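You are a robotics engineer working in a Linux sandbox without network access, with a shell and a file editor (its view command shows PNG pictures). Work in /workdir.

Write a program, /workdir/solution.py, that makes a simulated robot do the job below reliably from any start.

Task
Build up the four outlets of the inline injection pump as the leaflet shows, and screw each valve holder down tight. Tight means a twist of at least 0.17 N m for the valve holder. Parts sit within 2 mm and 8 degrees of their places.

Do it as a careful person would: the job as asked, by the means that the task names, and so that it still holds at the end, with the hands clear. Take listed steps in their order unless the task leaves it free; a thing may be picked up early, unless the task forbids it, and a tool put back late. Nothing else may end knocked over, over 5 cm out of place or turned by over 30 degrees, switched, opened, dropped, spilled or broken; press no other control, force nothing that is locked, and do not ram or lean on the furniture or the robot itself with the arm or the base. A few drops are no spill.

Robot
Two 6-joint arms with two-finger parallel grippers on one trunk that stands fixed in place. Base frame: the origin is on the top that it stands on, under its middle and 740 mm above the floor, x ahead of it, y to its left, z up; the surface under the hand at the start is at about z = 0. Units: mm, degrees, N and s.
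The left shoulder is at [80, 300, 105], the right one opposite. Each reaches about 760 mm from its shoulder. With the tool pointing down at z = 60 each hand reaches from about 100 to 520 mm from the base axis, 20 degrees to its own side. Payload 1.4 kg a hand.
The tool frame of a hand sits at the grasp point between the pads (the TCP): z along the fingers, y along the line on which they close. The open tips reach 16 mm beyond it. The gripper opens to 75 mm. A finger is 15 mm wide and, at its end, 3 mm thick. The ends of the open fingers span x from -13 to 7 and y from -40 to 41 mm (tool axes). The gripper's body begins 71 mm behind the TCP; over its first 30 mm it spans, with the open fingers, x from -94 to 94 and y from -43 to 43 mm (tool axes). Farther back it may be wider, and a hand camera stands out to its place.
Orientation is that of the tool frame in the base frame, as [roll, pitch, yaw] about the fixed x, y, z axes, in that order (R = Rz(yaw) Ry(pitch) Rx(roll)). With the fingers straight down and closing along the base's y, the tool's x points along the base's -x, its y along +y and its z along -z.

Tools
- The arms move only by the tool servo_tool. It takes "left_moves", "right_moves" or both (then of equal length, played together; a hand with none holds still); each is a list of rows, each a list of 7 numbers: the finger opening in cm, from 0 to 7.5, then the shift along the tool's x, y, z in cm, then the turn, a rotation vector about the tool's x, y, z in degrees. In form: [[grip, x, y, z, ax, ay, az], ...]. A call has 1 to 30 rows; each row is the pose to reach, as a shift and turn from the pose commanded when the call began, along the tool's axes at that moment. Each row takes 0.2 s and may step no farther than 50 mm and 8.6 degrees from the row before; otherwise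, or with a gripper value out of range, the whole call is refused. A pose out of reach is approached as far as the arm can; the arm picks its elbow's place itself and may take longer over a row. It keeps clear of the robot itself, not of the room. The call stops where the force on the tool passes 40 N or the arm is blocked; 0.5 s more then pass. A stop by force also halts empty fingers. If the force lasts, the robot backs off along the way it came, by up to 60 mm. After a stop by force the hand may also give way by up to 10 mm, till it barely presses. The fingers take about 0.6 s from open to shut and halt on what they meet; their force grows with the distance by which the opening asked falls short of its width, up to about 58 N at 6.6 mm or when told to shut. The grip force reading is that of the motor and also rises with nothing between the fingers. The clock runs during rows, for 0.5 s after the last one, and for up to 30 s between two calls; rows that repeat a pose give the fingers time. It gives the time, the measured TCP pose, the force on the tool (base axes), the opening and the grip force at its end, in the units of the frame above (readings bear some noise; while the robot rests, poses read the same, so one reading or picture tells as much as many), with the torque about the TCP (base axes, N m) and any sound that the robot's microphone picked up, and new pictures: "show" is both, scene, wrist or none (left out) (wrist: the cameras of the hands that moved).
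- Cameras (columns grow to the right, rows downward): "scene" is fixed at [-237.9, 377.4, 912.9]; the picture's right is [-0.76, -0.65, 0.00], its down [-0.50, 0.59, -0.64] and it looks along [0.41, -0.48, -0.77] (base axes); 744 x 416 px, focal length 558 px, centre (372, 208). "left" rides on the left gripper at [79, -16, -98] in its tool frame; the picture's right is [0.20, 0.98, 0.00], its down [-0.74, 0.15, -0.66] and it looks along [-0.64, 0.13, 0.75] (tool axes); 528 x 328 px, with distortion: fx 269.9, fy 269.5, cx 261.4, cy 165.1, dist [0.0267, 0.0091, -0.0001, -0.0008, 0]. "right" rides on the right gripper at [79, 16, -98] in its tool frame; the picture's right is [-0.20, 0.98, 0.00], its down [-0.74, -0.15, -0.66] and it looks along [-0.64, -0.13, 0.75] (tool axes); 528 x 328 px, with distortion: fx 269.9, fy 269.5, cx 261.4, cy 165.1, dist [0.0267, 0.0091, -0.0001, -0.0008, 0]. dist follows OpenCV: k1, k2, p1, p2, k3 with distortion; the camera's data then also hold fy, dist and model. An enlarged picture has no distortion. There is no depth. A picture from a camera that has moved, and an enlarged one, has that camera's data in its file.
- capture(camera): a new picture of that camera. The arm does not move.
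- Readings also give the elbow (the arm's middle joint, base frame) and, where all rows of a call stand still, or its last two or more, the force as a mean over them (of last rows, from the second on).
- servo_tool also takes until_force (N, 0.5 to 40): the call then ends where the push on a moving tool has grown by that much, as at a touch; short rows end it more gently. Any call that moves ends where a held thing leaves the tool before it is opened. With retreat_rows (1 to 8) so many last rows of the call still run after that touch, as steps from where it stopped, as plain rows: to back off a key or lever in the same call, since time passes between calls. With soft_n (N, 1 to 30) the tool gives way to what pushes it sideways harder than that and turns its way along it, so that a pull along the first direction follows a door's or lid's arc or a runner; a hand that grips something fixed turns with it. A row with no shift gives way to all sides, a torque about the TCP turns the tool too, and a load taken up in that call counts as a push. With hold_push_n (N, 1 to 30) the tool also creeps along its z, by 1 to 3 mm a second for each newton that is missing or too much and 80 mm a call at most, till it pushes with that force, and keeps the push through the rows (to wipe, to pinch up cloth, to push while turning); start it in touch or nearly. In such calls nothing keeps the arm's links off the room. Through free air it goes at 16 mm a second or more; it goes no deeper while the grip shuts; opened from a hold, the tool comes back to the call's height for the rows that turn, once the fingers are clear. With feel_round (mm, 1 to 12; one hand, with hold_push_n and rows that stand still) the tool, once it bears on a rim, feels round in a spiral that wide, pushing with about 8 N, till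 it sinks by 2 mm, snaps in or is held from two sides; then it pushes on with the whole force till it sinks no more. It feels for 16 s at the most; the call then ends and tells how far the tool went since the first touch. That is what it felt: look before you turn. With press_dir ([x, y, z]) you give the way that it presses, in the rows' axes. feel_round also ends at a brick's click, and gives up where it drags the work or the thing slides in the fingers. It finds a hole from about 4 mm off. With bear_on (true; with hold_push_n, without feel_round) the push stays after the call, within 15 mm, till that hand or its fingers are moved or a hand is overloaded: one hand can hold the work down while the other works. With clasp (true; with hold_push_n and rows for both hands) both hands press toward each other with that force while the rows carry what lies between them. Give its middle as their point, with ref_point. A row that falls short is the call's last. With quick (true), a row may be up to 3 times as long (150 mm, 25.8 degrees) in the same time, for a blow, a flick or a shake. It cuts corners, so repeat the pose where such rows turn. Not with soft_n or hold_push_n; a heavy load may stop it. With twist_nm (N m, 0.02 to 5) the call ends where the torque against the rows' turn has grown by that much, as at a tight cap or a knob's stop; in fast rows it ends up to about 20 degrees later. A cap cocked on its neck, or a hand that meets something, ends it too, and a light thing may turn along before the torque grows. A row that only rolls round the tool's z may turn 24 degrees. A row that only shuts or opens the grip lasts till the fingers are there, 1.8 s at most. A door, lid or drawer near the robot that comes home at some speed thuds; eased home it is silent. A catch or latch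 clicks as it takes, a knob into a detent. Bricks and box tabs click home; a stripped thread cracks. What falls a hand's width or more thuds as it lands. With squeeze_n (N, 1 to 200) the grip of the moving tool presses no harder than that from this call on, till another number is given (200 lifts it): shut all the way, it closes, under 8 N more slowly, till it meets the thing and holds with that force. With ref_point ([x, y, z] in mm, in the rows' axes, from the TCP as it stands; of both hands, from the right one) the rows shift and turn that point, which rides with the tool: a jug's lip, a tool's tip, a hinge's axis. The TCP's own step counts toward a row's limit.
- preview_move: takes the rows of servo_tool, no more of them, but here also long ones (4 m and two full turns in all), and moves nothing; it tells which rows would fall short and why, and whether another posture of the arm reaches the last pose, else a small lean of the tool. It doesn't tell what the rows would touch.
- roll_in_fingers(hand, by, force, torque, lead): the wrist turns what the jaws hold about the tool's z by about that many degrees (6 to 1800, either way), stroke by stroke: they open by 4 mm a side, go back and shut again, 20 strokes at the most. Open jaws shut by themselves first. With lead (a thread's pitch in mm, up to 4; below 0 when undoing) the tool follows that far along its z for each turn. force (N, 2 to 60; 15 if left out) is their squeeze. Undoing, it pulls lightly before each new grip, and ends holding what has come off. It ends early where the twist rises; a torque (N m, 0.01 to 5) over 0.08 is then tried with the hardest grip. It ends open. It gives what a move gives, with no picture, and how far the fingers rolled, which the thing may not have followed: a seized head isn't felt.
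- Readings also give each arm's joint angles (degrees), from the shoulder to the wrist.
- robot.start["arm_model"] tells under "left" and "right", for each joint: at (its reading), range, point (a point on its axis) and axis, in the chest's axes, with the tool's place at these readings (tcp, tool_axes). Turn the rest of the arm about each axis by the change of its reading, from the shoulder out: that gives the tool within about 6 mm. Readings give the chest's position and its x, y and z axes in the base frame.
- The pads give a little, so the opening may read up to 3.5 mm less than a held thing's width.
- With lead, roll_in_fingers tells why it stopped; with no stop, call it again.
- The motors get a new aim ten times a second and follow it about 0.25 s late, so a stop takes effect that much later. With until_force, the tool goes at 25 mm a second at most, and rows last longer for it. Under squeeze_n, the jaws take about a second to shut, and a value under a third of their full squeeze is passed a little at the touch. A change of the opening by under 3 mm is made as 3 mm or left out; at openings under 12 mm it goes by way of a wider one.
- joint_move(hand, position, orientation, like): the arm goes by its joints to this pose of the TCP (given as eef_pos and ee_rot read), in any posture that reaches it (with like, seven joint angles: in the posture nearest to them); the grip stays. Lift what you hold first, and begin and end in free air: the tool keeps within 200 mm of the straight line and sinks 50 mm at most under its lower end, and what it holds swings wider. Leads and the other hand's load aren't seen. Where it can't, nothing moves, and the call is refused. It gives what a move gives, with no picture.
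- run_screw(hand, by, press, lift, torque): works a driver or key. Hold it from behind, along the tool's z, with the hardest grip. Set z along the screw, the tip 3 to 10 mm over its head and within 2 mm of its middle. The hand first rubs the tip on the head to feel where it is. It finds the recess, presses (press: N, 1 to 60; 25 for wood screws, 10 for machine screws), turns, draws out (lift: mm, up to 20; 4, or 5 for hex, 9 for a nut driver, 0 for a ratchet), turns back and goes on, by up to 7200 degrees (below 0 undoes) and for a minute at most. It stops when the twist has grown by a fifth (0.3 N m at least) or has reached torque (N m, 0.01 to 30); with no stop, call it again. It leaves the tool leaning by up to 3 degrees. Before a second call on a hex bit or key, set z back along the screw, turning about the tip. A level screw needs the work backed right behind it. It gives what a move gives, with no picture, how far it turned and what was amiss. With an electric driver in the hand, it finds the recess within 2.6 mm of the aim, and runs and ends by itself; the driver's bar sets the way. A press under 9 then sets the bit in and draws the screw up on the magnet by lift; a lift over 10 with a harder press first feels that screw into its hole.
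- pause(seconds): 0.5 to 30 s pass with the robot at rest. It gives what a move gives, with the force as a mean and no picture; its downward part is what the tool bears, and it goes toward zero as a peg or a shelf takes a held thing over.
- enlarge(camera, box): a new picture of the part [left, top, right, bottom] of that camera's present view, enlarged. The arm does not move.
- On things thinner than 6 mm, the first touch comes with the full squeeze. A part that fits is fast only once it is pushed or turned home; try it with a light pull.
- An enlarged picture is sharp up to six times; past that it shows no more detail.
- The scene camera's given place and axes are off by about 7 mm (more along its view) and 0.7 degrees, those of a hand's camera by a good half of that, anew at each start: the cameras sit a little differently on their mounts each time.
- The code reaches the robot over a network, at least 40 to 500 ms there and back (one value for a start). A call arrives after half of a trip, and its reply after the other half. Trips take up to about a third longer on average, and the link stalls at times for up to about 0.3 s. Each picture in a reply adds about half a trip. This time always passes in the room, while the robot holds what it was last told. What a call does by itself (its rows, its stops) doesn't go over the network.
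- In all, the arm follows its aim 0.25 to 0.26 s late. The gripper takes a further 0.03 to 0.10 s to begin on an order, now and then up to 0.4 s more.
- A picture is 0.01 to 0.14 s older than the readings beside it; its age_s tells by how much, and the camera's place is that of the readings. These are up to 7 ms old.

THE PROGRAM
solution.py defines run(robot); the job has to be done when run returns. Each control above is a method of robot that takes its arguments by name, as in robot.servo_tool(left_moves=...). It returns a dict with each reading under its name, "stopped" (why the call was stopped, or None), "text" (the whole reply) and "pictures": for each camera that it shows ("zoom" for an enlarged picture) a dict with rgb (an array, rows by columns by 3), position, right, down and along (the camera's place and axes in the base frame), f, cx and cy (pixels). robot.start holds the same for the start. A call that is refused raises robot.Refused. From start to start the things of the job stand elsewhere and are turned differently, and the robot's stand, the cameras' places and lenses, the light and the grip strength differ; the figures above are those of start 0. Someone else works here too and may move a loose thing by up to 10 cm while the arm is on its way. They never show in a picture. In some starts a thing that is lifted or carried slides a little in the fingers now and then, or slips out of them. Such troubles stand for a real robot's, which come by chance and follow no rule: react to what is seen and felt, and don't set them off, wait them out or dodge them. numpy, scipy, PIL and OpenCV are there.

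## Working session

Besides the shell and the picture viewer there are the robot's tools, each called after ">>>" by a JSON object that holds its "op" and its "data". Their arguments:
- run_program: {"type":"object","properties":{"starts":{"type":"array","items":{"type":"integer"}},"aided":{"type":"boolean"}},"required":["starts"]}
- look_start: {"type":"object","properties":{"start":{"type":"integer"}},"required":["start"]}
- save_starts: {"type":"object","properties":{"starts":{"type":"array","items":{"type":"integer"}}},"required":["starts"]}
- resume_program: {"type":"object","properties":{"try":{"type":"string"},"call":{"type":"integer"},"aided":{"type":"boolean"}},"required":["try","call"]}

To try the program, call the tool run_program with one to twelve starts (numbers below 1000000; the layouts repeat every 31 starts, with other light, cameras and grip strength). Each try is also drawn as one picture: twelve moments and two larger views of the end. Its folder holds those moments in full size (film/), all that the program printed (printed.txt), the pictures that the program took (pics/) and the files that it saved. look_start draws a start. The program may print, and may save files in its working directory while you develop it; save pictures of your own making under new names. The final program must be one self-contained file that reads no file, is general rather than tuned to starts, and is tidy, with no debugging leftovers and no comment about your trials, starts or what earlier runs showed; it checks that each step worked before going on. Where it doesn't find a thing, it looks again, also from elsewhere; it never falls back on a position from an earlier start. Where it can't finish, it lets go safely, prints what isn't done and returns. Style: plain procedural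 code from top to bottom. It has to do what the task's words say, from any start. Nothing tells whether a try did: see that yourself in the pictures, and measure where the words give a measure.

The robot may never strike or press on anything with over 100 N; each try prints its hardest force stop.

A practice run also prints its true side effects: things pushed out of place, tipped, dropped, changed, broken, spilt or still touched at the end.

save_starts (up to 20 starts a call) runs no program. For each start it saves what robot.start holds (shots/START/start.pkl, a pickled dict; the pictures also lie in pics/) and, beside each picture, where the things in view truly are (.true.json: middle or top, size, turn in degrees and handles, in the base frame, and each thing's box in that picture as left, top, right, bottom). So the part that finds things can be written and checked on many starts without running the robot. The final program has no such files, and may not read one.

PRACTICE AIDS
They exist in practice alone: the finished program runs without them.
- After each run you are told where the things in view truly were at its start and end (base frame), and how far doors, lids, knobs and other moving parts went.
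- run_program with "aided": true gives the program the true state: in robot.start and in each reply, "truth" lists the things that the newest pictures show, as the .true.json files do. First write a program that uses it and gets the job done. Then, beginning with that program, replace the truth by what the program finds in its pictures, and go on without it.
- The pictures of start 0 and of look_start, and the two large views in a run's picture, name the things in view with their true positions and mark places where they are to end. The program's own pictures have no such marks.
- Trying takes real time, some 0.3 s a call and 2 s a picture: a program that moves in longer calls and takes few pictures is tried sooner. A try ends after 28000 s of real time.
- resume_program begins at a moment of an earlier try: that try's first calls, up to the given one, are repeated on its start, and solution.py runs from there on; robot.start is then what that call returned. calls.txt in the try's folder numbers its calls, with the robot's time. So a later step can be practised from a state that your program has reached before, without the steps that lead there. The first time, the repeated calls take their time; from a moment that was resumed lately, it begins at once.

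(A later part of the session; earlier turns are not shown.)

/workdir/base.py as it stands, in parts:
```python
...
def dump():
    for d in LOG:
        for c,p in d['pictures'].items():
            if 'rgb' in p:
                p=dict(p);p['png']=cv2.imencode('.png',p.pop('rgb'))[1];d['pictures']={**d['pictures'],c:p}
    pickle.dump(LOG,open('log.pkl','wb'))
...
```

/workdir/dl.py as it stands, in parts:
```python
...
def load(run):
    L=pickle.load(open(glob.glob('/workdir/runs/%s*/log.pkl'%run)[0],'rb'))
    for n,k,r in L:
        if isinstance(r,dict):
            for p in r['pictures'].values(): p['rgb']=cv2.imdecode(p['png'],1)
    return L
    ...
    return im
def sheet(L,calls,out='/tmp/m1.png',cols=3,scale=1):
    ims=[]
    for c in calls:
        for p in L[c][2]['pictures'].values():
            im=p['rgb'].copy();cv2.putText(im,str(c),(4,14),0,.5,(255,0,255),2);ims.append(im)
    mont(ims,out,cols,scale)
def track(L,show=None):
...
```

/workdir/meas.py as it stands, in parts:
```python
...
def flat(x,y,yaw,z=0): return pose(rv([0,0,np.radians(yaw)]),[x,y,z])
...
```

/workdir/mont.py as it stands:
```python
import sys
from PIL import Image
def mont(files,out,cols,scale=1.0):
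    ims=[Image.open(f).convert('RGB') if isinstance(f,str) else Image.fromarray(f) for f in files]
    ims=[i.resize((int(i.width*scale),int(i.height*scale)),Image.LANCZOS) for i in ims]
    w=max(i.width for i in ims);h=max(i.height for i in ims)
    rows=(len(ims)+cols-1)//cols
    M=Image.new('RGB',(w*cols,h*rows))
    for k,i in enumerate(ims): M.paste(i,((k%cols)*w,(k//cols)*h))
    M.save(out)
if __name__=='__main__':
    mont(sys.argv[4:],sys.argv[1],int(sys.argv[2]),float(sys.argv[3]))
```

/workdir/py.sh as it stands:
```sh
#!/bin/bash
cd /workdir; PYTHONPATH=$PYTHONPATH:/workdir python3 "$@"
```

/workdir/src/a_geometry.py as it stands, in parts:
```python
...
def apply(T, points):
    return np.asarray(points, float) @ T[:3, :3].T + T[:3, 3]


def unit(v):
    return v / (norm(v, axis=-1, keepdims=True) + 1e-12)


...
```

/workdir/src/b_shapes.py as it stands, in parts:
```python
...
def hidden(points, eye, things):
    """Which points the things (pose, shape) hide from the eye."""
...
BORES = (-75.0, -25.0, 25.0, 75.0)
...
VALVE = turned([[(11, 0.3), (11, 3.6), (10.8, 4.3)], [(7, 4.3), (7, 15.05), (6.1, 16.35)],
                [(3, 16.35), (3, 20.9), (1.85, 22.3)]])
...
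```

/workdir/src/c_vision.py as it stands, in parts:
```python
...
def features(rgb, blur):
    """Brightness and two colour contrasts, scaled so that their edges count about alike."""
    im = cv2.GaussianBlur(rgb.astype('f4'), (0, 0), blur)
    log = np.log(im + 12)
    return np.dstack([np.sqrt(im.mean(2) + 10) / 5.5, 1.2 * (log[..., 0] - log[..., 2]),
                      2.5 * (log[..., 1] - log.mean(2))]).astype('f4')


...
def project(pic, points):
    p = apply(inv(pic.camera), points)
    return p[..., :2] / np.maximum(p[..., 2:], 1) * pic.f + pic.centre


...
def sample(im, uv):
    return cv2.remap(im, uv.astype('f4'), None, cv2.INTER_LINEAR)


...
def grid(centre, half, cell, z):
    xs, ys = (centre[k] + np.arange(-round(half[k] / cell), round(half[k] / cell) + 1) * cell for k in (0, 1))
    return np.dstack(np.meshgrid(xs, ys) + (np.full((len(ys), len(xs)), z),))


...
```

```bash
cd /workdir; mkdir -p keep; cp runs/027_start11/w_*.pkl keep/; grep -v ' ck$' runs/027_start3/detail.txt | cut -c1-170 | awk '$1<=480' | grep -v locate | awk '$1<75 || $1>300'; ls runs/027_start3 | grep -v ck_
```

```text
  41   examine [ 150. -500.   26.]
  48     identify valve holder (149.4 -500.0 1.0 lean 1 head 25) 0.71 cpu 2.3
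  48 examined [ 150. -500.   26.] ('valve holder', '(149.4 -500.0 1.0 lean 1 head 25)', None)
  48   examine [ 145. -450.   26.]
  54     identify valve holder (145.1 -452.7 -0.5 lean 1 head -2) 0.71 cpu 2.2
  54 examined [ 145. -450.   26.] ('valve holder', '(145.1 -452.7 -0.5 lean 1 head -2)', None)
  54   examine [ 155. -580.   26.]
  61     identify valve holder (153.2 -578.1 1.0 lean 1 head 16) 0.7 cpu 2.4
  61 examined [ 155. -580.   26.] ('valve holder', '(153.2 -578.1 1.0 lean 1 head 16)', None)
  61   examine [ 195. -490.   26.]
  69     identify valve holder (195.4 -492.4 -0.9 lean 0 head -4) 0.71 cpu 2.5
  69 examined [ 195. -490.   26.] ('valve holder', '(195.4 -492.4 -0.9 lean 0 head -4)', None)
  69   searched 15 cpu 16.6 missing []
  69 survey [-1.3 -0.1 -1.8 -3.5 -1.3 -2.5 -0.   0.1  0.2 -0.2  0.2  0.  -0.7 -0.  -0.4  0.2  0.3 -0.   0.8  0.3 -0.2] (289.2 -546.3 125.0 lean 0 head -91) (276.7 -285.6 
  69 PLAN pump barrel bore 3 (228.6 -194.3 12.3 lean 0 head -103) ('tilt', 16, 'yaw', 110, 22) cpu 4.2
  72     watch [-0.1  0.2  0.   0.3 -0.  -0. ] 0.89 288 err [ -5.6  -2.4 -18.4   0.4   0.2  -0.2]
 301     watch [ 0.   0.   0.  -0.  -0.1 -4.2] 0.74 366 err [-0.8 -0.9 -0.2  0.3 -0.  -0.1]
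 303     watch [ 0.  -0.   0.  -0.1 -0.1 -3.4] 0.74 354 err [ 0.3 -0.6  1.5  0.2 -0.1  0.1]
 305     watch [-0.3  0.3  0.  -0.   0.3 -3. ] 0.66 236 err [-0.1 -0.4  1.  -0.1  0.1 -3.8]
 306   taken [-0.2 -0.   1.1  0.4  0.2 -6.7] 12.7
 311     foot [ 0.2 -0.4  1.6] held [-0.4  0.1  0.6  0.1 -0.3  0. ] 0.51 [0.9, -0.4, 0.0] 12.7
 313     foot [ 0.4 -0.  -2.8] held [-0.6  0.2  0.8  0.3 -0.1  0. ] 0.43 [2.0, -0.1, 0.3] 12.7
 319     sits [-0.1 -0.2 -1.5 -0.1  0.   0. ] 0.9 354
 319   SITS delivery valve 0 clock 690.5
 319 PLAN copper washer bore 3 (203.5 -298.6 19.8 lean 0 head -103) ('tilt', 0, 'yaw', 170, 22) cpu 4.9
 323     watch [ 0.1  0.  -0.  -0.1  0.1 -0. ] 0.88 218 err [  0.   -0.3 -51.4   0.4  -0.1  -0. ]
 326     watch [ 0.1  0.  -0.  -0.1  0.   0.7] 0.87 214 err [ 0.9 -0.2 -0.1 -0.1  0.3 -0.1]
 328     watch [ 0.   0.  -0.  -0.1  0.  -0. ] 0.88 216 err [-0.6  0.3 -0.1  0.1  0.1 -0.1]
 330     watch [ 0.   0.1 -0.  -0.   0.1 -0.3] 0.84 158 err [-0.6  0.3 -0.1  0.1 -0.  -0.1]
 331   taken [-0.5  0.1 -0.1  0.1  0.1 -0.3] 20.8
 331 ## set aside copper washer 0
 338   examine [  60. -540.    5.]
 345     identify copper washer (60.4 -536.6 -0.3 lean 0 head 0) 0.84 cpu 0.9
 345 ## examined [  60. -540.    5.] ('copper washer', '(60.4 -536.6 -0.3 lean 0 head 0)', None)
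 345 PLAN copper washer bore 3 (247.3 -308.7 19.8 lean 0 head -103) ('tilt', 0, 'yaw', 160, 22) cpu 4.4
 348     watch [-0.   0.1 -0.  -0.   0.   0. ] 0.88 216 err [  0.2  -2.  -51.7   0.3   0.3   0.1]
 351     watch [ 0.  0. -0. -0.  0. -0.] 0.88 216 err [ 0.2 -0.9  1.4 -0.4 -0.1  0.1]
 353     watch [ 0.  0. -0. -0.  0. -0.] 0.88 216 err [-0.4  0.3  0.6  0.  -0.1 -0. ]
 355     watch [ 0.1 -0.  -0.  -0.   0.1 -0.1] 0.85 154 err [-0.4  0.3  0.5 -0.  -0.1 -0.1]
 356   taken [-0.4 -0.   0.5  0.   0.2 -0.2] 20.8
 356 ## set aside copper washer 0
 362   examine [185. -95.   5.]
 370     identify copper washer (186.0 -101.4 -0.9 lean 0 head 0) 0.87 cpu 0.8
 370 ## examined [185. -95.   5.] ('copper washer', '(186.0 -101.4 -0.9 lean 0 head 0)', None)
 370 PLAN copper washer bore 3 (291.2 -318.7 19.8 lean 0 head -103) ('tilt', 0, 'yaw', 160, 22) cpu 3.8
 373     watch [-0.3 -0.4 -0.   0.1 -0.   0. ] 0.87 216 err [ -0.7   0.3 -51.   -0.   -0.1  -0.1]
 376     watch [-0.   0.  -0.  -0.1 -0.  -0. ] 0.88 214 err [-0.2  2.   1.  -0.2  0.1  0.1]
 378     watch [-0.   0.  -0.  -0.1 -0.  -0. ] 0.88 216 err [-0.  -1.  -0.1  0.  -0.2  0.3]
 380     watch [-0.  0. -0. -0.  0. -0.] 0.88 216 err [-0.4 -0.   0.3  0.1 -0.3  0.1]
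 382     watch [ 0. -0. -0. -0.  0. -0.] 0.86 154 err [-0.4 -0.   0.2  0.1 -0.4  0. ]
 383   taken [-0.5  0.   0.2  0.1  0.4 -0. ] 20.8
 383 ## set aside copper washer 0
 389   examine [110. -65.   5.]
 396     identify copper washer (102.5 -66.8 -0.5 lean 0 head -0) 0.5 cpu 0.8
 396 ## examined [110. -65.   5.] ('copper washer', '(102.5 -66.8 -0.5 lean 0 head -0)', None)
 396 PLAN copper washer bore 3 (186.0 -101.4 -0.9 lean 0 head 0) ('tilt', 0, 'yaw', 20, 22) cpu 3.5
 399     watch [ 0.4 -0.  -0.6  0.  -0.  -0. ] 0.96 218 err [  0.8  -1.6 -69.9   0.3  -0.    0. ]
 402     watch [ 0.6  1.2  0.7  0.  -0.1 -0. ] 0.91 218 err [ 0.4  0.5 -1.7 -0.1 -0.1 -0.1]
 404     watch [ 0.4  0.1  0.1  0.1 -0.1 -0. ] 0.91 218 err [ 0.7 -0.4 -1.2  0.3  0.4 -0. ]
 406     watch [-0.1  0.2 -0.   0.  -0.1 -0. ] 0.91 218 err [ 1.1 -0.2 -0.8  0.1  0.6 -0.2]
 408     watch [-0.2  0.1 -0.2  0.  -0.1 -0.1] 0.91 218 err [ 1.2 -0.2 -0.6 -0.1  0.5 -0.2]
 410     watch [ 0.2 -0.  -0.3  0.  -0.  -0. ] 0.89 156 err [ 0.9 -0.4 -0.8 -0.1  0.4 -0.1]
 411   taken [ 1.3 -0.1 -1.1 -0.1 -0.4 -0.2] 20.8
 411 ## set aside copper washer 0
 417   examine [185. -95.   1.]
 424     identify copper washer (183.5 -99.6 -0.1 lean 0 head 0) 0.87 cpu 0.8
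 424 ## examined [185. -95.   1.] ('copper washer', '(183.5 -99.6 -0.1 lean 0 head 0)', None)
 424 PLAN copper washer bore 3 (183.5 -99.6 -0.1 lean 0 head 0) ('tilt', -4, 'yaw', 70, 22) cpu 4.7
 427     watch [ 0.1  0.6 -2.  -0.   0.   1.2] 0.97 220 err [  5.   -0.8 -69.1   0.1   0.5   0.1]
 430     watch [ 0.3  1.8  0.1  0.1 -0.1  0. ] 0.96 218 err [-0.1 -0.8 -1.5 -0.  -0.2 -0. ]
 432     watch [-0.6  0.5 -0.   0.1 -0.1  0. ] 0.96 216 err [ 1.2 -0.3 -1.3  0.   0.3 -0.2]
 434     watch [ 0.3  0.1 -0.1  0.1 -0.1  0. ] 0.96 216 err [ 1.1 -1.  -1.4  0.1  0.4  0. ]
 436     watch [-0.5  0.5 -0.1  0.1 -0.1  0. ] 0.96 216 err [ 1.1 -0.1 -1.5  0.2  0.6 -0.2]
 438     watch [ 0.1 -0.1  0.4  0.  -0.  -0. ] 0.95 150 err [ 1.4  0.1 -1.8 -0.3  0.6  0.1]
 439   taken [ 1.4 -0.2 -1.4 -0.3 -0.7  0.1] 20.0
 439 ## set aside copper washer -5
 445   examine [185. -95.   1.]
 452     identify copper washer (184.0 -99.2 -0.1 lean 0 head 0) 0.87 cpu 0.8
 452 ## examined [185. -95.   1.] ('copper washer', '(184.0 -99.2 -0.1 lean 0 head 0)', None)
 452 PLAN copper washer bore 3 (184.0 -99.2 -0.1 lean 0 head 0) ('tilt', 4, 'yaw', 0, 22) cpu 4.5
 456     watch [-0.2 -0.2 -0.3 -0.  -0.  -0. ] 0.96 218 err [ -4.3  -1.4 -70.8   0.1   0.3  -0.3]
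 459     watch [ 0.7  0.8  0.3 -0.  -0.1 -0. ] 0.87 216 err [-0.5  0.3 -1.8 -0.1 -0.   0.3]
 461     watch [ 0.4 -0.4  0.   0.  -0.1 -0. ] 0.87 216 err [-0.4 -0.8 -1.6  0.2  0.1  0.3]
 463     watch [-0.9  0.7  0.   0.  -0.1 -0. ] 0.88 216 err [ 0.9  0.4 -1.6 -0.2  0.1 -0.1]
 465     watch [ 0.1 -0.2 -0.2  0.  -0.1  0. ] 0.87 216 err [-0.  -0.1 -1.4 -0.   0.1  0. ]
 467     watch [-0.4 -0.1  0.1  0.  -0.  -0. ] 0.87 156 err [-0.2  0.9 -1.5 -0.3  0.3  0.2]
 468   taken [-0.4 -0.1 -1.4 -0.3 -0.3  0.2] 20.0
 468 ## set aside copper washer 4
 474   examine [185. -95.   1.]
calls.txt
detail.txt
film
film.png
log.pkl
pics
printed.txt
solution.py
```

```bash
cd /workdir; grep -v ' ck$' runs/027_start11/detail.txt | cut -c1-170 | awk '$1>=60 && $1<=135 || $1>=360'
```

```text
  61     identify valve holder (118.6 -174.4 0.5 lean 1 head 13) 0.74 cpu 2.5
  61 examined [ 120. -175.    8.] ('valve holder', '(118.6 -174.4 0.5 lean 1 head 13)', None)
  61   examine [105. -90.  26.]
  69     identify valve holder (102.2 -92.9 0.9 lean 1 head 32) 0.75 cpu 2.5
  69 examined [105. -90.  26.] ('valve holder', '(102.2 -92.9 0.9 lean 1 head 32)', None)
  69   searched 15 cpu 20.6 missing []
  69 survey [ 2.  -1.1  0.7 -1.   1.  -2.1 -0.   0.1 -0.   0.4  0.6  0.  -0.6 -0.   0.2  0.1 -0.1 -0.  -1.2 -0.6 -0.1] (224.9 -185.9 125.9 lean 0 head -88) (289.7 86.9 -0
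  69 PLAN pump barrel bore 3 (231.8 172.2 11.8 lean 0 head -97) ('tilt', 16, 'yaw', 170, 22) cpu 7.1
  73     watch [ 0.   0.3  0.   0.2 -0.   0.1] 0.75 288 err [ -6.5  -1.2 -20.4   0.6  -0.7   0.1]
  76     watch [-0.3 -0.5  0.   0.3  0.1 -9. ] 0.8 286 err [-1.5 -2.1 -0.4 -0.1  0.3  0.4]
  78     watch [-0.1 -0.1  0.   0.2 -0.  -4.2] 0.82 282 err [ 1.3 -1.9  0.7  0.1  0.3 -0. ]
  80     watch [-0.1 -0.1  0.   0.1  0.   1.8] 0.86 284 err [-1.1 -0.1 -2.8 -0.  -0.4 -0.2]
  82     watch [-0.1 -0.1  0.   0.   0.   0.4] 0.85 282 err [-0.3 -0.7 -0.2  0.3 -0.1  0.3]
  84     watch [-0.7 -0.5 -0.  -0.2  0.  -0.7] 0.1 190 err [ 0.2 -0.4 -0.5  0.4  0.1  0.4]
  85   taken [-0.4  1.1 -0.4  0.1  0.1 -0.2] 21.3
  89     HOLD CHANGED [ 0.7 -0.1  3.3  1.1  0.3  0.2] [ 0.5 -0.4 -1.   0.1 -0.1 -0. ] 0.18
  91     foot [0.6 0.2 1.7] held [-0.1 -0.1  0.   0.1 -0.1 -0. ] 0.74 [-0.6, -0.3, 0.0] 21.3
  93     foot [ 0.1 -1.7 -4.2] held [-0.2 -0.1  0.1  0.1 -0.  -0.1] 0.7 [0.1, -0.4, 0.7] 21.3
  95     foot [  0.4   0.9 -19.5] held [-0.5 -0.   0.3  0.2  0.  -0. ] 0.66 [0.2, -0.1, -1.1] 21.3
  97     foot [  0.1   0.8 -19.8] held [-0.5 -0.   0.3  0.1  0.  -0. ] 0.66 [-1.1, 0.0, -0.8] 21.3
  99     foot [  0.2  -0.3 -26.5] held [-0.5 -0.   0.3 -0.1 -0.1 -0.1] 0.64 [-0.2, 0.8, -1.1] 21.3
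 105     sits [-0.1 -0.2 -0.8  0.1  0.5 -0. ] 0.88 158
 105   SITS pump barrel 3 clock 282.5
 105 PLAN pump barrel bore 2 (275.8 167.4 12.0 lean 0 head -97) ('tilt', 20, 'yaw', 160, 22) cpu 9.8
 109     watch [ 0.   0.1  0.   0.4 -0.1 -0.1] 0.86 286 err [ -7.4  -1.  -17.7   0.5   0.    0.1]
 112     watch [-0.  -0.   0.   0.1 -0.   0.2] 0.8 276 err [-1.   0.9 -0.6 -0.  -0.2 -0.2]
 114     watch [-0.  -0.   0.   0.1 -0.   0.7] 0.78 276 err [ 0.2  0.8  0.8  0.1  0.  -0.1]
 116     watch [-0.  -0.   0.  -0.   0.   0.2] 0.76 274 err [ 2.9 -0.3  2.6  0.1  0.4  0. ]
 118     watch [-0.   0.   0.   0.   0.   0.3] 0.81 278 err [-3.6  0.3 -3.2  0.  -0.8 -0.2]
 118 ## Trouble: the fingers did not get round a pump barrel.
 118 RECOVER [277. 172.  55.]
 120 PLAN pump barrel bore 2 (275.7 167.7 12.1 lean 0 head -95) ('tilt', 20, 'yaw', 160, 22) cpu 9.3
 123     watch [ 0.   0.   0.   0.1 -0.   0.1] 0.87 286 err [ -7.    0.4 -18.2   0.    0.4  -0.1]
 126     watch [-0.  -0.1  0.  -0.1  0.   0.4] 0.8 276 err [ 0.8  0.9  1.1  0.   0.2 -0. ]
 128     watch [-0.  -0.   0.  -0.1  0.   0.3] 0.79 276 err [-2.  -1.3 -1.8  0.1 -0.5  0. ]
 130     watch [-0.  -0.   0.   0.   0.1  1.3] 0.79 274 err [ 0.9 -0.2  3.2  0.1  0.1 -0.2]
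 132     watch [ 0.2  0.3  0.   0.1 -0.1 -0. ] 0.77 276 err [-1.3  0.4 -0.6  0.3 -0.5 -0. ]
 134     watch [ 0.4 -0.3  0.  -0.1 -0.1  0. ] 0.75 172 err [-0.6  0.3 -1.  -0.  -0.1 -0. ]
 135   taken [-0.5 -0.1 -1.2 -0.2  0.1  0. ] 21.0
 360     foot [-0.1  0.4  2.4] held [ 0.2 -0.  -0.5  0.1  0.2 -0. ] 0.86 [0.6, 1.0, 1.3] 20.7
 373   SITS copper washer 3 clock 799.5
 373 PLAN copper washer bore 2 (262.3 59.4 20.1 lean 0 head -97) ('tilt', 0, 'yaw', 160, 22) cpu 0.5
 376     watch [-0.  0. -0. -0.  0.  0.] 0.88 218 err [ -0.8  -0.1 -52.6   0.2  -3.4  -0.2]
 379     watch [-0.   0.  -0.  -0.1  0.1  0.1] 0.86 216 err [-1.4  1.1  0.2  0.1  0.  -0. ]
 381     watch [ 0.1  0.3  0.   0.2 -0.1 -0. ] 0.79 216 err [ 0.9  1.1  1.8 -0.1  0.2 -0.2]
 383     watch [-0.  -0.1 -0.  -0.1  0.   0. ] 0.84 216 err [-0.1 -0.3 -1.  -0.  -0.1  0. ]
 385     watch [ 0.  -0.1 -0.  -0.1  0.   0. ] 0.86 216 err [-0.2  0.1 -0.2  0.4 -0.1 -0.1]
 387     watch [-0.1 -0.  -0.  -0.   0.1 -0.1] 0.79 154 err [ 0.1  0.1  0.1  0.3 -0.  -0.1]
 388   taken [ 0.  -0.   0.1  0.4  0.1 -0.1] 21.0
 393     foot [-0.2  0.3 12.8] held [ 0.1 -0.  -0.6  0.1  0.2 -0. ] 0.9 [0.4, -0.1, -0.4] 21.0
 395     foot [-0.  -0.1  6.9] held [ 0.1 -0.  -0.7  0.1  0.3  0. ] 0.9 [0.3, 0.2, 0.4] 21.0
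 397     foot [-0.5  0.4  4.8] held [ 0.1 -0.  -0.5  0.1  0.1 -0. ] 0.88 [0.3, 0.8, 0.4] 21.0
 399     foot [ 0.2 -0.9  2.8] held [ 0.2  0.  -0.9 -0.3 -0.9  0. ] 0.89 [1.1, 0.2, 1.5] 21.0
 412   SITS copper washer 2 clock 872.0
 412 PLAN copper washer bore 1 (306.9 54.2 20.1 lean 0 head -97) ('tilt', 0, 'yaw', 170, 22) cpu 0.5
 415     watch [ 0.   0.1 -0.  -0.1  0.1  0. ] 0.87 218 err [ -0.8  -0.3 -54.1   1.   -3.1   0.1]
 418     watch [ 0.   0.  -0.  -0.1  0.   0.1] 0.85 214 err [-1.  -1.9  0.6 -0.  -0.2 -0. ]
 420     watch [ 0.   0.  -0.  -0.1  0.   0.5] 0.85 214 err [ 1.2 -0.8  2.2 -0.2  0.3  0.1]
 422     watch [ 0.   0.  -0.  -0.1 -0.   0.3] 0.85 214 err [-0.5 -0.1 -0.  -0.1 -0.1 -0. ]
 424     watch [-0.5  0.1 -0.  -0.  -0.   0.3] 0.83 156 err [-0.4 -0.1 -0.  -0.1 -0.1  0.3]
 425   taken [-0.5 -0.1 -0.  -0.2  0.1  0.6] 20.7
 430     foot [ 0.8 -0.6 12.1] held [ 0.3 -0.1 -0.8  0.2  0.2 -0. ] 0.89 [-0.3, -0.3, -1.6] 20.7
 432     foot [-0.6  0.9 12.3] held [ 0.2 -0.1 -0.9  0.3 -1.  -0. ] 0.9 [-0.2, 0.3, -0.8] 20.7
 434     foot [ 1.1 -1.7  6.6] held [ 0.2  0.  -0.7  0.1 -0.4 -0. ] 0.91 [1.4, 1.2, 0.6] 20.7
 449 ## tap
 467   SITS copper washer 1 clock 983.1
 467 PLAN copper washer bore 0 (352.0 48.6 20.1 lean 0 head -97) ('tilt', 0, 'yaw', -160, 22) cpu 0.4
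 471     watch [ 0.   0.1 -0.  -0.2  0.   0.2] 0.88 216 err [  0.4   1.  -53.4   5.   -3.7   0. ]
 474     watch [-0.   0.  -0.  -0.1  0.  -7.1] 0.8 216 err [-0.3 -0.6 -0.   0.1 -0.  -0.2]
 476     watch [-0.1  0.  -0.  -0.2 -0.1 -1.5] 0.79 158 err [-0.1 -0.2  0.3  0.2 -0.1 -7.4]
 477   taken [-0.1 -0.1  0.3  0.2  0.3 -8.9] 21.0
 483     foot [-0.  -0.7 11.4] held [ 0.2 -0.  -0.6  0.2 -0.4 -0. ] 0.89 [0.1, 0.3, -0.4] 21.0
 485     foot [-0.1 -0.7  7.9] held [-0.   0.1 -0.3  0.3 -0.4 -0. ] 0.92 [-0.4, 0.2, 0.7] 21.0
 488     foot [ 0.2  0.3 11.4] held [ 0.3 -0.1 -0.7  0.1 -0.3 -0. ] 0.88 [0.2, -0.8, -0.8] 21.0
 490     foot [0.3 0.  7. ] held [ 0.1  0.1 -0.5  0.1 -0.5 -0. ] 0.92 [1.4, 0.8, 0.6] 21.0
 505 ## tap
 523   SITS copper washer 0 clock 1092.8
 523 PLAN valve spring bore 3 (211.8 14.6 12.1 lean 0 head -97) ('tilt', 4, 'yaw', 160, 11.5) cpu 0.8
 526     watch [ 0.2  0.1 -0.   0.2 -0.2 -0.1] 0.79 196 err [ -3.3   0.3 -49.2   0.2  -0.3   0.3]
 529     watch [ 0.1 -0.  -0.   0.1 -0.2 -0.2] 0.68 196 err [-0.7  0.3  1.6  0.1  0.2 -0.2]
 531     watch [ 0.1 -0.  -0.   0.1 -0.1 -1. ] 0.7 196 err [ 0.4 -0.5  1.9 -0.   0.4 -0.1]
 533     watch [ 0.1  0.  -0.   0.2 -0.1  1.1] 0.69 196 err [-0.1 -0.6  1.3  0.3  0.3 -0.5]
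 535     watch [ 0.1 -0.  -0.   0.2 -0.3  5.9] 0.69 198 err [ 1.1 -0.   0.7  0.   0.2 -0. ]
 537     watch [ 0.2  0.1 -0.   0.1 -0.2 -0.7] 0.56 88 err [-0.1 -0.2 -0.8  0.3  0.4  5.8]
 538   taken [ 0.3  0.3 -0.8 -0.2 -0.5  5.1] 10.4
 544     foot [-0.3  0.  11.9] held [ 0.4 -0.2 -0.6 -0.6  0.5  0.1] 0.46 [0.2, -0.2, 0.1] 10.4
 546     foot [-0.5  0.1  6.4] held [ 0.6 -0.  -0.7  0.2 -0.3 -0. ] 0.46 [0.1, 0.1, 0.2] 10.4
 552     sits [ 0.5  0.5  2.2  0.2 -0.6  0. ] 0.74 194
 552   SITS valve spring 3 clock 1142.3
 552 PLAN valve spring bore 2 (255.5 10.1 12.2 lean 0 head -96) ('tilt', 4, 'yaw', 140, 11.5) cpu 0.8
 555     watch [-0.   0.  -0.   0.2 -0.1  0. ] 0.81 196 err [ -3.7   0.2 -50.6  -0.2  -0.1   0.1]
 558     watch [ 0.1  0.  -0.  -0.  -0.1 -0.1] 0.71 196 err [ 0.1 -0.2  0.2 -0.1 -0.1  0.1]
 560     watch [ 0.6 -0.7 -0.   0.  -0.1 -0. ] 0.53 102 err [-1.1 -0.  -0.2 -0.3 -0.1 -0. ]
 561   taken [-1.2 -0.1 -0.3 -0.4 -0.  -0.1] 10.9
 566     foot [ 0.1  1.  12.6] held [ 0.3 -0.1 -0.4  0.2  0.1 -0. ] 0.57 [0.9, 0.7, 0.7] 10.9
 568     foot [ 0.2  0.7 11.9] held [ 0.3 -0.1 -0.5  0.2  0.2 -0. ] 0.54 [0.7, -0.5, -0.6] 10.9
 570     foot [0.2 0.2 7. ] held [ 0.3 -0.1 -0.5  0.   0.2  0. ] 0.55 [0.9, 0.0, 0.5] 10.9
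 576     sits [-0.1  0.6  3.2  1.2 -2.3  0. ] 0.73 194
 576   SITS valve spring 2 clock 1184.5
 576 PLAN valve spring bore 1 (300.2 5.0 12.2 lean 0 head -96) ('tilt', 4, 'yaw', 140, 11.5) cpu 1.0
 579     watch [ 0.   0.  -0.   0.2  0.   0.1] 0.87 196 err [ -2.7   1.3 -50.5   0.1   0.1   0.1]
 582     watch [ 0.  0. -0. -0. -0. -0.] 0.81 196 err [-1.1 -0.4 -0.6  0.2 -0.5  0.3]
 584     watch [ 0.1  0.1 -0.  -0.  -0.1  0. ] 0.78 196 err [ 0.1  0.1  0.2  0.1 -0.1  0.2]
 586     watch [ 0.4 -0.4 -0.   0.   0.   0. ] 0.73 96 err [ 0.2  0.1  0.3  0.1 -0.2  0.2]
 587   taken [ 0.2 -0.   0.3  0.1  0.2  0.2] 10.9
 592     foot [ 0.5  0.2 13. ] held [-0.1 -0.1 -0.2  0.1  0.1  0. ] 0.42 [1.0, -0.3, 0.4] 10.9
 594     foot [0.3 0.4 6.8] held [ 0.  -0.1 -0.3  0.2  0.4  0. ] 0.52 [1.5, -0.2, 0.1] 10.9
 600     sits [-0.7 -0.4  2.4 -0.5  2.7 -0. ] 0.64 196
 600   SITS valve spring 1 clock 1227.1
 600 PLAN valve spring bore 0 (345.0 -0.2 12.2 lean 0 head -96) ('tilt', 4, 'yaw', 150, 11.5) cpu 1.0
 603     watch [ 0.1  0.  -0.   0.  -0.1  0. ] 0.88 198 err [ -4.5  -0.8 -51.3   0.6  -0.2   0. ]
 606     watch [ 0.1  0.1 -0.   0.1 -0.1  0. ] 0.76 196 err [ 0.1 -0.8 -0.6 -0.2 -0.3 -0.1]
 608     watch [-0.4  0.4 -0.   0.   0.   0.1] 0.71 88 err [ 0.3 -0.3 -0.1 -0.2 -0.3  0.1]
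 609   taken [ 0.3 -0.1 -0.1 -0.2  0.4  0.2] 10.4
 614     HOLD CHANGED [ 1.9  0.2 -2.9  1.2  5.3  1.1] [-0.2 -0.2  0.1  0.4  0.   0. ] 0.4
 614     foot [-0.8  1.7  9.6] held [-0.2 -0.2  0.1  0.4  0.   0. ] 0.4 [-0.1, -0.9, -0.6] 10.4
 616     foot [-0.4 -0.2 12.1] held [ 0.4 -0.1 -0.2  0.1  1.9 -0. ] 0.57 [1.0, 0.6, 0.9] 10.4
 618     HOLD CHANGED [-1.2 -0.6  0.2 -0.2  3.7  0. ] [-0.4 -0.5  0.2 -0.2  3.7  0. ] 0.6
 618     foot [ 1.5 -1.8  6.4] held [-0.4 -0.5  0.2 -0.2  3.7  0. ] 0.6 [-0.5, 0.2, 3.5] 10.4
 624     sits [-0.5  0.4  1.5  1.3  1.7 -0. ] 0.56 194
 624   NOT SITTING valve spring 0 clock 1270.2
 624   examine [ 220. -111.  126.]
 631     identify valve spring (198.6 -131.1 131.9 lean 90 head 29) 0.53 cpu 2.0
 631 ## examined [ 220. -111.  126.] ('valve spring', '(198.6 -131.1 131.9 lean 90 head 29)', None)
 631 ## Trouble: a valve spring does not sit in bore 1.
 631 RECOVER [252. -51. 192.]
 632 PLAN valve spring bore 0 (198.6 -131.1 131.9 lean 90 head 29) ('tilt', -30, 'yaw', -180, 11.5) cpu 3.2
 635     watch [ 3.6  1.5 -1.7 -0.1  0.1 -0.6] 0.78 178 err [-14.6  -0.4  -8.3   0.    0.   -0. ]
 638     watch [ 0.7  1.1  0.4  0.  -0.1  3.3] 0.72 144 err [-1.2  0.3  0.9 -0.1 -0.3  0.3]
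 640     watch [-1.2 -1.   0.   0.  -0.   0. ] 0.64 56 err [-0.2  0.5  0.1  2.8 -0.3  1.9]
 641   taken [-0.2  0.6  1.8  3.4  0.3  0.3] 10.4
 647     foot [ 0.2  0.3 11.9] held [-0.2 -0.4  0.6 -0.1  0.7 -0. ] 0.62 [-0.2, 0.5, -0.3] 10.4
 649     foot [ 0.1 -0.7  6.6] held [-0.3 -0.3  0.7 -0.3  1.3 -0. ] 0.61 [-0.1, -0.8, 0.1] 10.4
 655     sits [-0.6  0.2  1.5  0.6  2.   0. ] 0.6 194
 655   SITS valve spring 0 clock 1330.8
 655 PLAN valve holder bore 3 (140.5 -327.4 0.0 lean 1 head 33) ('tilt', -36, 'yaw', -120, 22) cpu 1.9
 655 ## Trouble: there is no free way.
 655 RECOVER [ 275. -121.  175.]
 656 PLAN valve holder bore 3 (140.5 -327.4 0.0 lean 1 head 33) ('tilt', -42, 'yaw', -120, 22) cpu 1.8
 656 ## Trouble: there is no free way.
 656 RECOVER [ 275. -121.  191.]
 657 PLAN valve holder bore 3 (140.5 -327.4 0.0 lean 1 head 33) ('tilt', -30, 'yaw', -120, 22) cpu 2.1
 657 ## Trouble: there is no free way.
 657 RECOVER [ 275. -121.  205.]
 658 PLAN valve holder bore 3 (140.5 -327.4 0.0 lean 1 head 33) ('tilt', -30, 'yaw', -120, 22) cpu 2.1
 658 ## Trouble: there is no free way.
 658 RECOVER [ 275. -121.  220.]
 659 PLAN valve holder bore 3 (140.5 -327.4 0.0 lean 1 head 33) ('tilt', -30, 'yaw', -120, 22) cpu 1.9
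 659 ## Trouble: there is no free way.
 659 RECOVER [ 275. -121.  235.]
 659 ## dev limit
 659 ## clock 1357.0 pics 430 real s 1299 cpu 221
```

```bash
cd /workdir; ls -la runs/027_start11 | awk '{print $5,$9}' | tr '\n' ' '; ls -la runs/027_start3/log.pkl; cat > t13.py <<'E'
from dl import *
import os
ims=[]
for f in sorted(glob.glob('keep/w_*.pkl')):
    d=pickle.load(open(f,'rb'));p=d['pic'];c=apply(d['pump'],(BORES[d['i']],0,-3));uv=project(p,c);r=int(20*p.f/norm(c-p.camera[:3,3]))
    M=np.array([[100/r,0,100-uv[0]*100/r],[0,100/r,100-uv[1]*100/r]]);im=cv2.warpAffine(p.rgb,M,(200,200),flags=cv2.INTER_CUBIC)
    e=unit(p.camera[:3,3]-c);cv2.putText(im,'%s %.0f'%(f[7:-4],np.degrees(np.arccos(e[2]))),(2,12),0,.45,(255,0,255),1);ims.append(im)
mont(ims,'/tmp/m1.png',6,1)
E
./py.sh t13.py
```

```text
  4096 . 4096 .. 14759 calls.txt 130365145 ck_105.pkl 130365786 ck_118.pkl 130365733 ck_120.pkl 130366889 ck_155.pkl 130368052 ck_191.pkl 130369215 ck_223.pkl 130370378 ck_247.pkl 130371542 ck_277.pkl 130372705 ck_309.pkl 130373868 ck_337.pkl 130375031 ck_373.pkl 130376194 ck_412.pkl 130377357 ck_467.pkl 130378520 ck_523.pkl 130379683 ck_552.pkl 130380846 ck_576.pkl 130382009 ck_600.pkl 130383389 ck_631.pkl 130383329 ck_632.pkl 130383892 ck_655.pkl 130383971 ck_656.pkl 130384049 ck_657.pkl 130384127 ck_658.pkl 130384205 ck_659.pkl 130363687 ck_69.pkl 130359548 ck_e41.pkl 130359804 ck_e47.pkl 130359967 ck_e54.pkl 130360130 ck_e61.pkl 130383325 ck_e624.pkl 21085 detail.txt 4096 film 1922789 film.png 124826170 log.pkl 36864 pics 457 printed.txt 95110 solution.py 520505 w_0_0.pkl 520505 w_0_1.pkl 520505 w_0_2.pkl 520505 w_0tapped_0.pkl 520505 w_0tapped_1.pkl 520505 w_0tapped_2.pkl 520505 w_1_0.pkl 520505 w_1_1.pkl 520505 w_1_2.pkl 520505 w_1tapped_0.pkl 520505 w_1tapped_1.pkl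 520505 w_1tapped_2.pkl 520505 w_2_0.pkl 520505 w_2_1.pkl 520505 w_2_2.pkl 520505 w_3_0.pkl 520505 w_3_1.pkl 520505 w_3_2.pkl -rw-r--r-- 1 agent agent 472625524 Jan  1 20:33 runs/027_start3/log.pkl
```

View /tmp/m1.png

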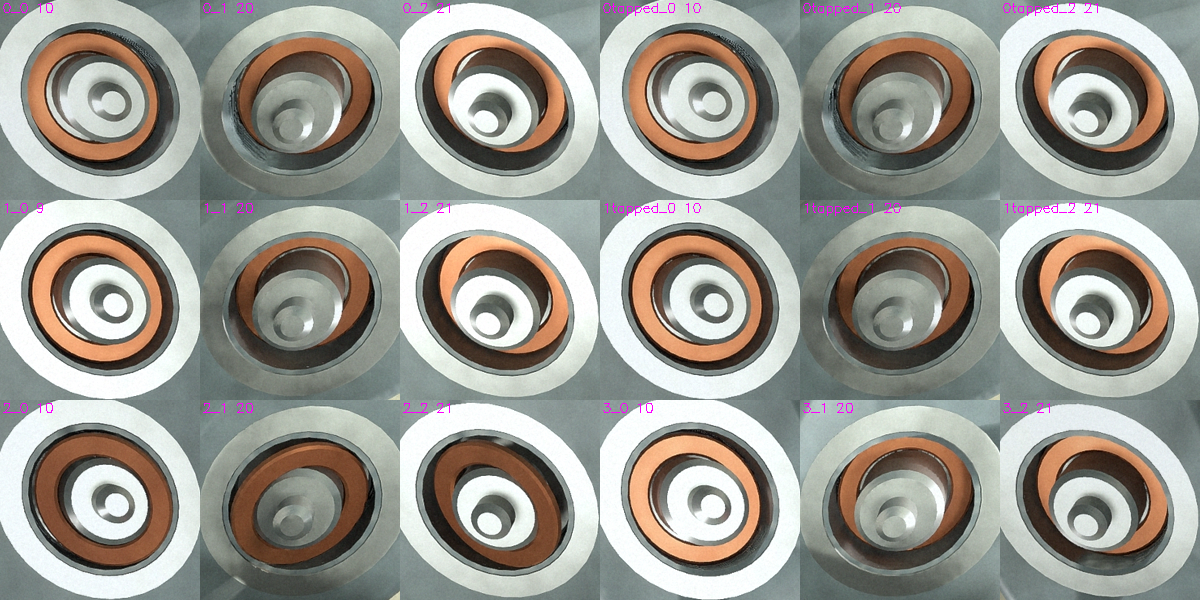

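```bash
cd /workdir; cat > t14.py <<'E'
from dl import *
ims=[]
for f in sorted(glob.glob('keep/w_*.pkl')):
    if 'tapped' in f: continue
    d=pickle.load(open(f,'rb'));p=d['pic'];p.im=features(p.rgb,0.8);B=d['pump']@flat(BORES[d['i']],0,0);eye=p.camera[:3,3]
    g=grid((0,0),(18,18),0.18,-6.8);pts=apply(B,g)
    red=sample(p.im,project(p,pts))[...,1]
    r=norm(g[...,:2],axis=2)
    hv=hidden(pts.reshape(-1,3),eye,[(B@flat(0,0,-12.7),VALVE)]).reshape(r.shape)
    e=apply(inv(B),eye);m=g+(e-g)*((-1-g[...,2:])/(e[2]-g[...,2:]));hm=norm(m[...,:2],axis=2)>11.45
    im=cv2.applyColorMap((red*150+30).clip(0,255).astype('u1'),cv2.COLORMAP_JET)[...,::-1].copy()
    for mask in (r<11.1,r<7.45,hv,hm):
        edge=cv2.morphologyEx(mask.astype('u1'),cv2.MORPH_GRADIENT,np.ones((2,2)))>0;im[edge]=255 if mask is not hm else 0
    cv2.putText(im,f[7:-4],(2,12),0,.45,(255,0,255),1);ims.append(im)
mont(ims,'/tmp/m1.png',6,1)
E
./py.sh t14.py
```

```text
(no output)
```

View /tmp/m1.png

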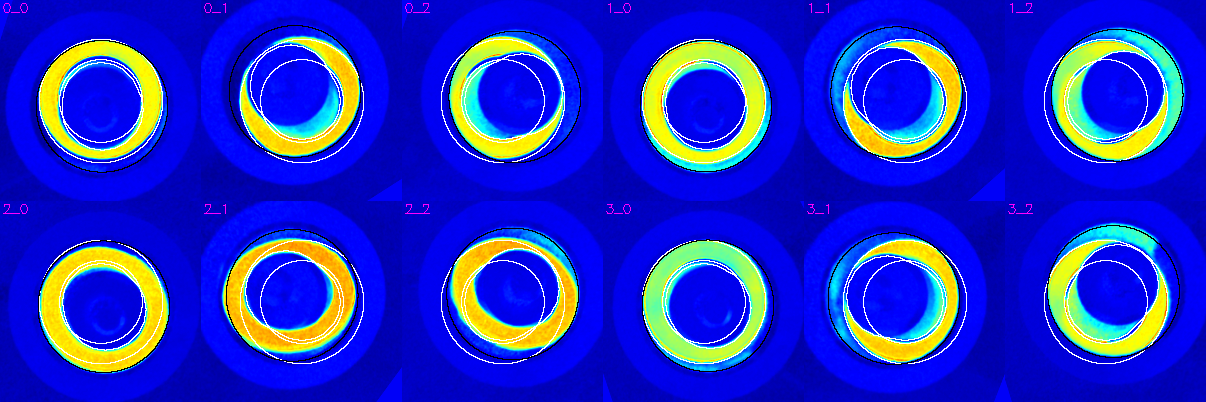

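```bash
cd /workdir; cat > t15.py <<'E'
from dl import *
L=load('027_start11')
T=track(L,show=list(range(70,135)))
pickle.dump(T,open('keep/track11.pkl','wb'))
E
./py.sh t15.py | cut -c1-230; cat > t16.py <<'E'
from dl import *
L=load('027_start3')
T=track(L[:1200]);pickle.dump(T,open('keep/track3.pkl','wb'))
E
./py.sh t16.py
```

```text
71 30 231.0 [242.3 163.5  92. ] e [0.1 1.4 1. ] dq [-0.06  0.17 -0.51  0.03 -0.47 -0.54] last [ 0.35  9.72 -2.38  1.64  0.97  0.75] [-1.5, -2.9, -0.6] 30.2 0.1 
72 5 232.7 [244.2 162.2  91.7] e [-0.5  0.9  0.8] dq [ 0.08  0.   -0.17 -0.04 -0.02  0.11] last [ 0.4   0.32 -0.64  0.48  0.64  0.64] [1.2, 1.3, 1.7] 30.2 0.0 
74 3 234.7 [243.9 161.9  72.4] e [ 0.1 -0.3 -2.2] dq [-0.    0.06  0.38 -0.25  0.07  0.01] last [-0.04 -0.27  3.01 -2.38 -0.44 -0.16] [-0.2, 2.9, 0.6] 30.2 0.0 
75 6 236.6 [245.6 163.7  71.3] e [ 0.7  0.5 -1.4] dq [-0.06  0.6  -0.8   0.41 -0.01  0.08] last [-0.5  -0.4   0.81 -0.61 -0.8  -0.8 ] [0.9, 1.6, 0.5] 30.2 0.1 
77 7 239.3 [243.2 161.6  69.6] e [-0.1  0.  -1.3] dq [ 0.02  0.33 -0.32  0.23 -0.02 -0.12] last [-0.5  -0.39  0.78 -0.59 -0.8  -0.8 ] [1.1, 3.3, 0.4] 30.2 0.0 
79 6 241.8 [242.  163.3  72.6] e [-0.6  1.   1.4] dq [ 0.1  -0.1  -0.1  -0.08 -0.09 -0.23] last [-0.5 -0.4  0.8 -0.6 -0.8 -0.8] [0.0, -1.7, -0.3] 30.2 0.0 
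81 6 244.3 [243.1 162.5  70.2] e [0.4 0.9 1.1] dq [ 0.    0.11 -0.44  0.14  0.07  0.21] last [-0.5  -0.41  0.81 -0.61 -0.8  -0.8 ] [-0.7, -2.0, -1.3] 30.2 0.1 
83 3 246.4 [242.2 162.6  70.5] e [-0.5  1.   1.4] dq [ 0.09  0.37 -1.    0.64  0.    0.11] last [0. 0. 0. 0. 0. 0.] [-1.0, -2.6, -1.2] 21.3 34.1 
85 5 248.7 [242.5 161.1 106.3] e [-0.1  0.3  1.3] dq [ 0.02  0.24 -0.76  0.44 -0.    0.03] last [ -0.02   3.38 -12.96   9.58  -0.    -0.02] [-0.5, -2.9, -1.8] 21.3 33.7 
87 30 256.2 [ 223.1 -264.3  186.8] e [-1.6  1.1  0.5] dq [ 0.6  -0.09 -0.09  0.35  0.2   0.32] last [-18.39  -6.15   8.25  -1.67   0.22   0.81] [-0.2, -0.1, -0.9] 21.3 33.8 
88 7 258.4 [ 224.7 -264.7  185.9] e [-0.1  1.1 -0.1] dq [ 0.33  0.34 -0.2   0.22 -0.02  0.16] last [-0.5 -0.4  0.8 -0.6 -0.8 -0.8] [0.2, -0.3, -0.3] 21.3 34.2 
90 7 261.6 [ 223.2 -264.8  177.9] e [-0.  -0.2  0.1] dq [-0.16  0.27 -0.2   0.22 -0.16 -0.22] last [-0.51 -0.4   0.8  -0.6  -0.8  -0.8 ] [-0.6, -0.3, 0.0] 21.3 34.8 
92 5 263.9 [ 220.9 -264.   171.9] e [-2.   0.  -0.6] dq [ 0.11 -0.04  0.14  0.35 -0.05  0.02] last [ 0.2  -0.36  1.13 -0.84  0.09  0.21] [0.1, -0.4, 0.7] 21.3 34.0 
94 8 266.8 [ 223.2 -264.3  156.9] e [-0.5 -0.   0.6] dq [-0.13  0.23 -0.29  0.39 -0.12  0.17] last [-0.5 -0.4  0.8 -0.6 -0.8 -0.8] [0.2, -0.1, -1.1] 21.3 34.1 
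96 6 269.3 [ 223.1 -263.6  156.5] e [-0.3  0.7  0.1] dq [ 0.24  0.24 -0.18  0.24  0.02  0.11] last [-0.5 -0.4  0.8 -0.6 -0.8 -0.8] [-1.1, 0.0, -0.8] 21.3 34.2 
98 6 271.7 [ 222.1 -263.9  150. ] e [-0.6  0.2 -0.2] dq [ 0.11  0.16 -0.06  0.22  0.01  0.11] last [ 0.04 -0.23  1.25 -0.89 -0.02  0.03] [-0.2, 0.8, -1.1] 21.3 34.2 
100 6 274.2 [ 222.5 -263.7  144.1] e [-0.5  0.3  0.3] dq [ 0.13  0.28 -0.24  0.35  0.08  0.27] last [ 0.01 -0.23  1.3  -1.12 -0.03 -0.02] [0.2, -0.2, -0.1] 21.3 34.0 
101 3 275.5 [ 222.1 -263.7  144.2] e [-0.9  0.3  0.4] dq [ 0.09  0.08 -0.15  0.33 -0.    0.22] last [0. 0. 0. 0. 0. 0.] [0.6, 0.1, 1.4] 29.1 0.0 
102 3 276.8 [ 223.7 -263.4  163.2] e [0.8 0.6 0.1] dq [ 0.11 -0.04  0.02 -0.22  0.03  0.21] last [-0.    0.67 -3.34  2.67 -0.   -0.  ] [-1.0, -0.6, -1.7] 29.1 0.1 
104 22 282.5 [ 256.7 -309.4  189.2] e [0.2 0.8 0.1] dq [ 0.29  0.13 -0.12  0.11  0.07  0.16] last [-0.5  -0.4   0.8  -0.59 -0.8  -0.81] [-0.2, -1.0, 0.9] 75.0 0.0 
107 30 300.1 [287.8 153.9  86.6] e [-1.3  0.4 -1.5] dq [ 0.22  0.41 -0.47  0.39  0.28  0.21] last [ 7.13  6.29 -5.62 -0.43  1.5  -5.18] [1.8, 3.2, 1.1] 30.2 0.3 
108 4 301.7 [287.  155.8  88.7] e [-0.1  1.3  0.6] dq [ 0.06  0.11 -0.29 -0.04 -0.02  0.16] last [-0.3  -0.24  0.47 -0.35 -0.48 -0.48] [-0.7, -0.9, -1.0] 30.2 0.1 
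110 2 303.3 [286.3 153.7  72.2] e [ 0.6 -0.7 -1.7] dq [-0.06  0.41 -0.41  0.38  0.12  0.06] last [-0.01 -0.91  3.3  -2.61 -0.24  0.03] [1.3, 3.5, 0.2] 30.2 0.2 
111 6 305.3 [285.3 156.8  69.9] e [-0.1  1.3  0.7] dq [ 0.08  0.18 -0.46  0.1   0.02  0.01] last [-0.5  -0.39  0.79 -0.59 -0.8  -0.8 ] [-1.3, -2.3, -0.1] 30.2 0.1 
113 6 307.8 [285.7 156.   68.6] e [0.  1.1 0.3] dq [ 0.07  0.31 -0.61  0.26  0.08  0.19] last [-0.5  -0.4   0.79 -0.59 -0.8  -0.8 ] [-0.6, -0.7, -0.8] 30.2 0.0 
115 6 310.3 [285.  153.9  66.7] e [-1.3 -0.7 -2.1] dq [ 0.07 -0.    0.43 -0.09 -0.05  0.09] last [-0.5  -0.38  0.77 -0.58 -0.8  -0.8 ] [1.0, 2.5, 0.5] 30.2 0.0 
117 6 312.8 [287.3 157.3  73.5] e [0.7 0.7 1.2] dq [-0.07 -0.16  0.09 -0.27 -0.15 -0.08] last [-0.5 -0.4  0.8 -0.6 -0.8 -0.8] [-0.9, -1.3, -0.5] 30.2 0.0 
119 3 315.0 [286.8 156.9  72. ] e [ 0.2  0.3 -0.3] dq [-0.01 -0.12  0.32 -0.34 -0.04 -0.02] last [0. 0. 0. 0. 0. 0.] [-0.9, -0.6, -1.1] 38.1 0.0 
120 3 316.3 [286.7 157.   93.8] e [-0.   0.7  0.8] dq [-0.   -0.49  0.78 -0.73 -0.12 -0.02] last [-0.02  0.93 -4.84  3.91 -0.01 -0.02] [-1.1, -2.6, -0.9] 38.1 0.1 
122 8 328.2 [285.9 155.3  89.4] e [-0.4  0.5  0.1] dq [ 0.    0.18 -0.36  0.2  -0.19  0.03] last [-0.5  -0.41  0.82 -0.61 -0.8  -0.8 ] [-0.4, -0.1, -0.5] 30.2 0.1 
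124 2 329.9 [285.2 154.5  73.9] e [-1.4 -0.2 -0.8] dq [ 0.13  0.48 -0.76  0.79  0.05  0.2 ] last [-0.03 -0.79  3.12 -2.57 -0.06 -0.06] [1.9, 2.2, 0.5] 30.2 0.0 
125 6 332.0 [286.1 155.   68.8] e [-0.8 -0.6 -0.9] dq [ 0.06  0.22 -0.25  0.41  0.07  0.18] last [-0.5  -0.39  0.77 -0.59 -0.81 -0.8 ] [1.3, 2.6, 0.4] 30.2 0.0 
127 6 334.5 [287.5 156.   71.6] e [-0.3  0.8  1.4] dq [ 0.04  0.12 -0.52  0.31 -0.07  0.  ] last [-0.5  -0.39  0.78 -0.59 -0.8  -0.8 ] [0.1, -0.5, 0.5] 30.2 0.0 
129 6 336.9 [286.5 155.5  67. ] e [ 0.2  0.1 -1.7] dq [-0.    0.22 -0.02 -0.05  0.01 -0.13] last [-0.5  -0.4   0.79 -0.59 -0.8  -0.8 ] [0.5, 1.8, -0.6] 30.2 0.1 
131 6 339.5 [286.9 155.7  71.4] e [0.4 0.7 0.6] dq [-0.04  0.22 -0.51  0.23 -0.04  0.24] last [-0.5  -0.4   0.81 -0.61 -0.8  -0.8 ] [2.1, 1.5, -0.4] 30.2 0.1 
133 3 342.3 [286.5 155.6  70.9] e [0.  0.6 0.1] dq [ 0.02  0.27 -0.5   0.28  0.01  0.11] last [0. 0. 0. 0. 0. 0.] [-0.8, 0.5, -1.0] 21.0 30.2 
```

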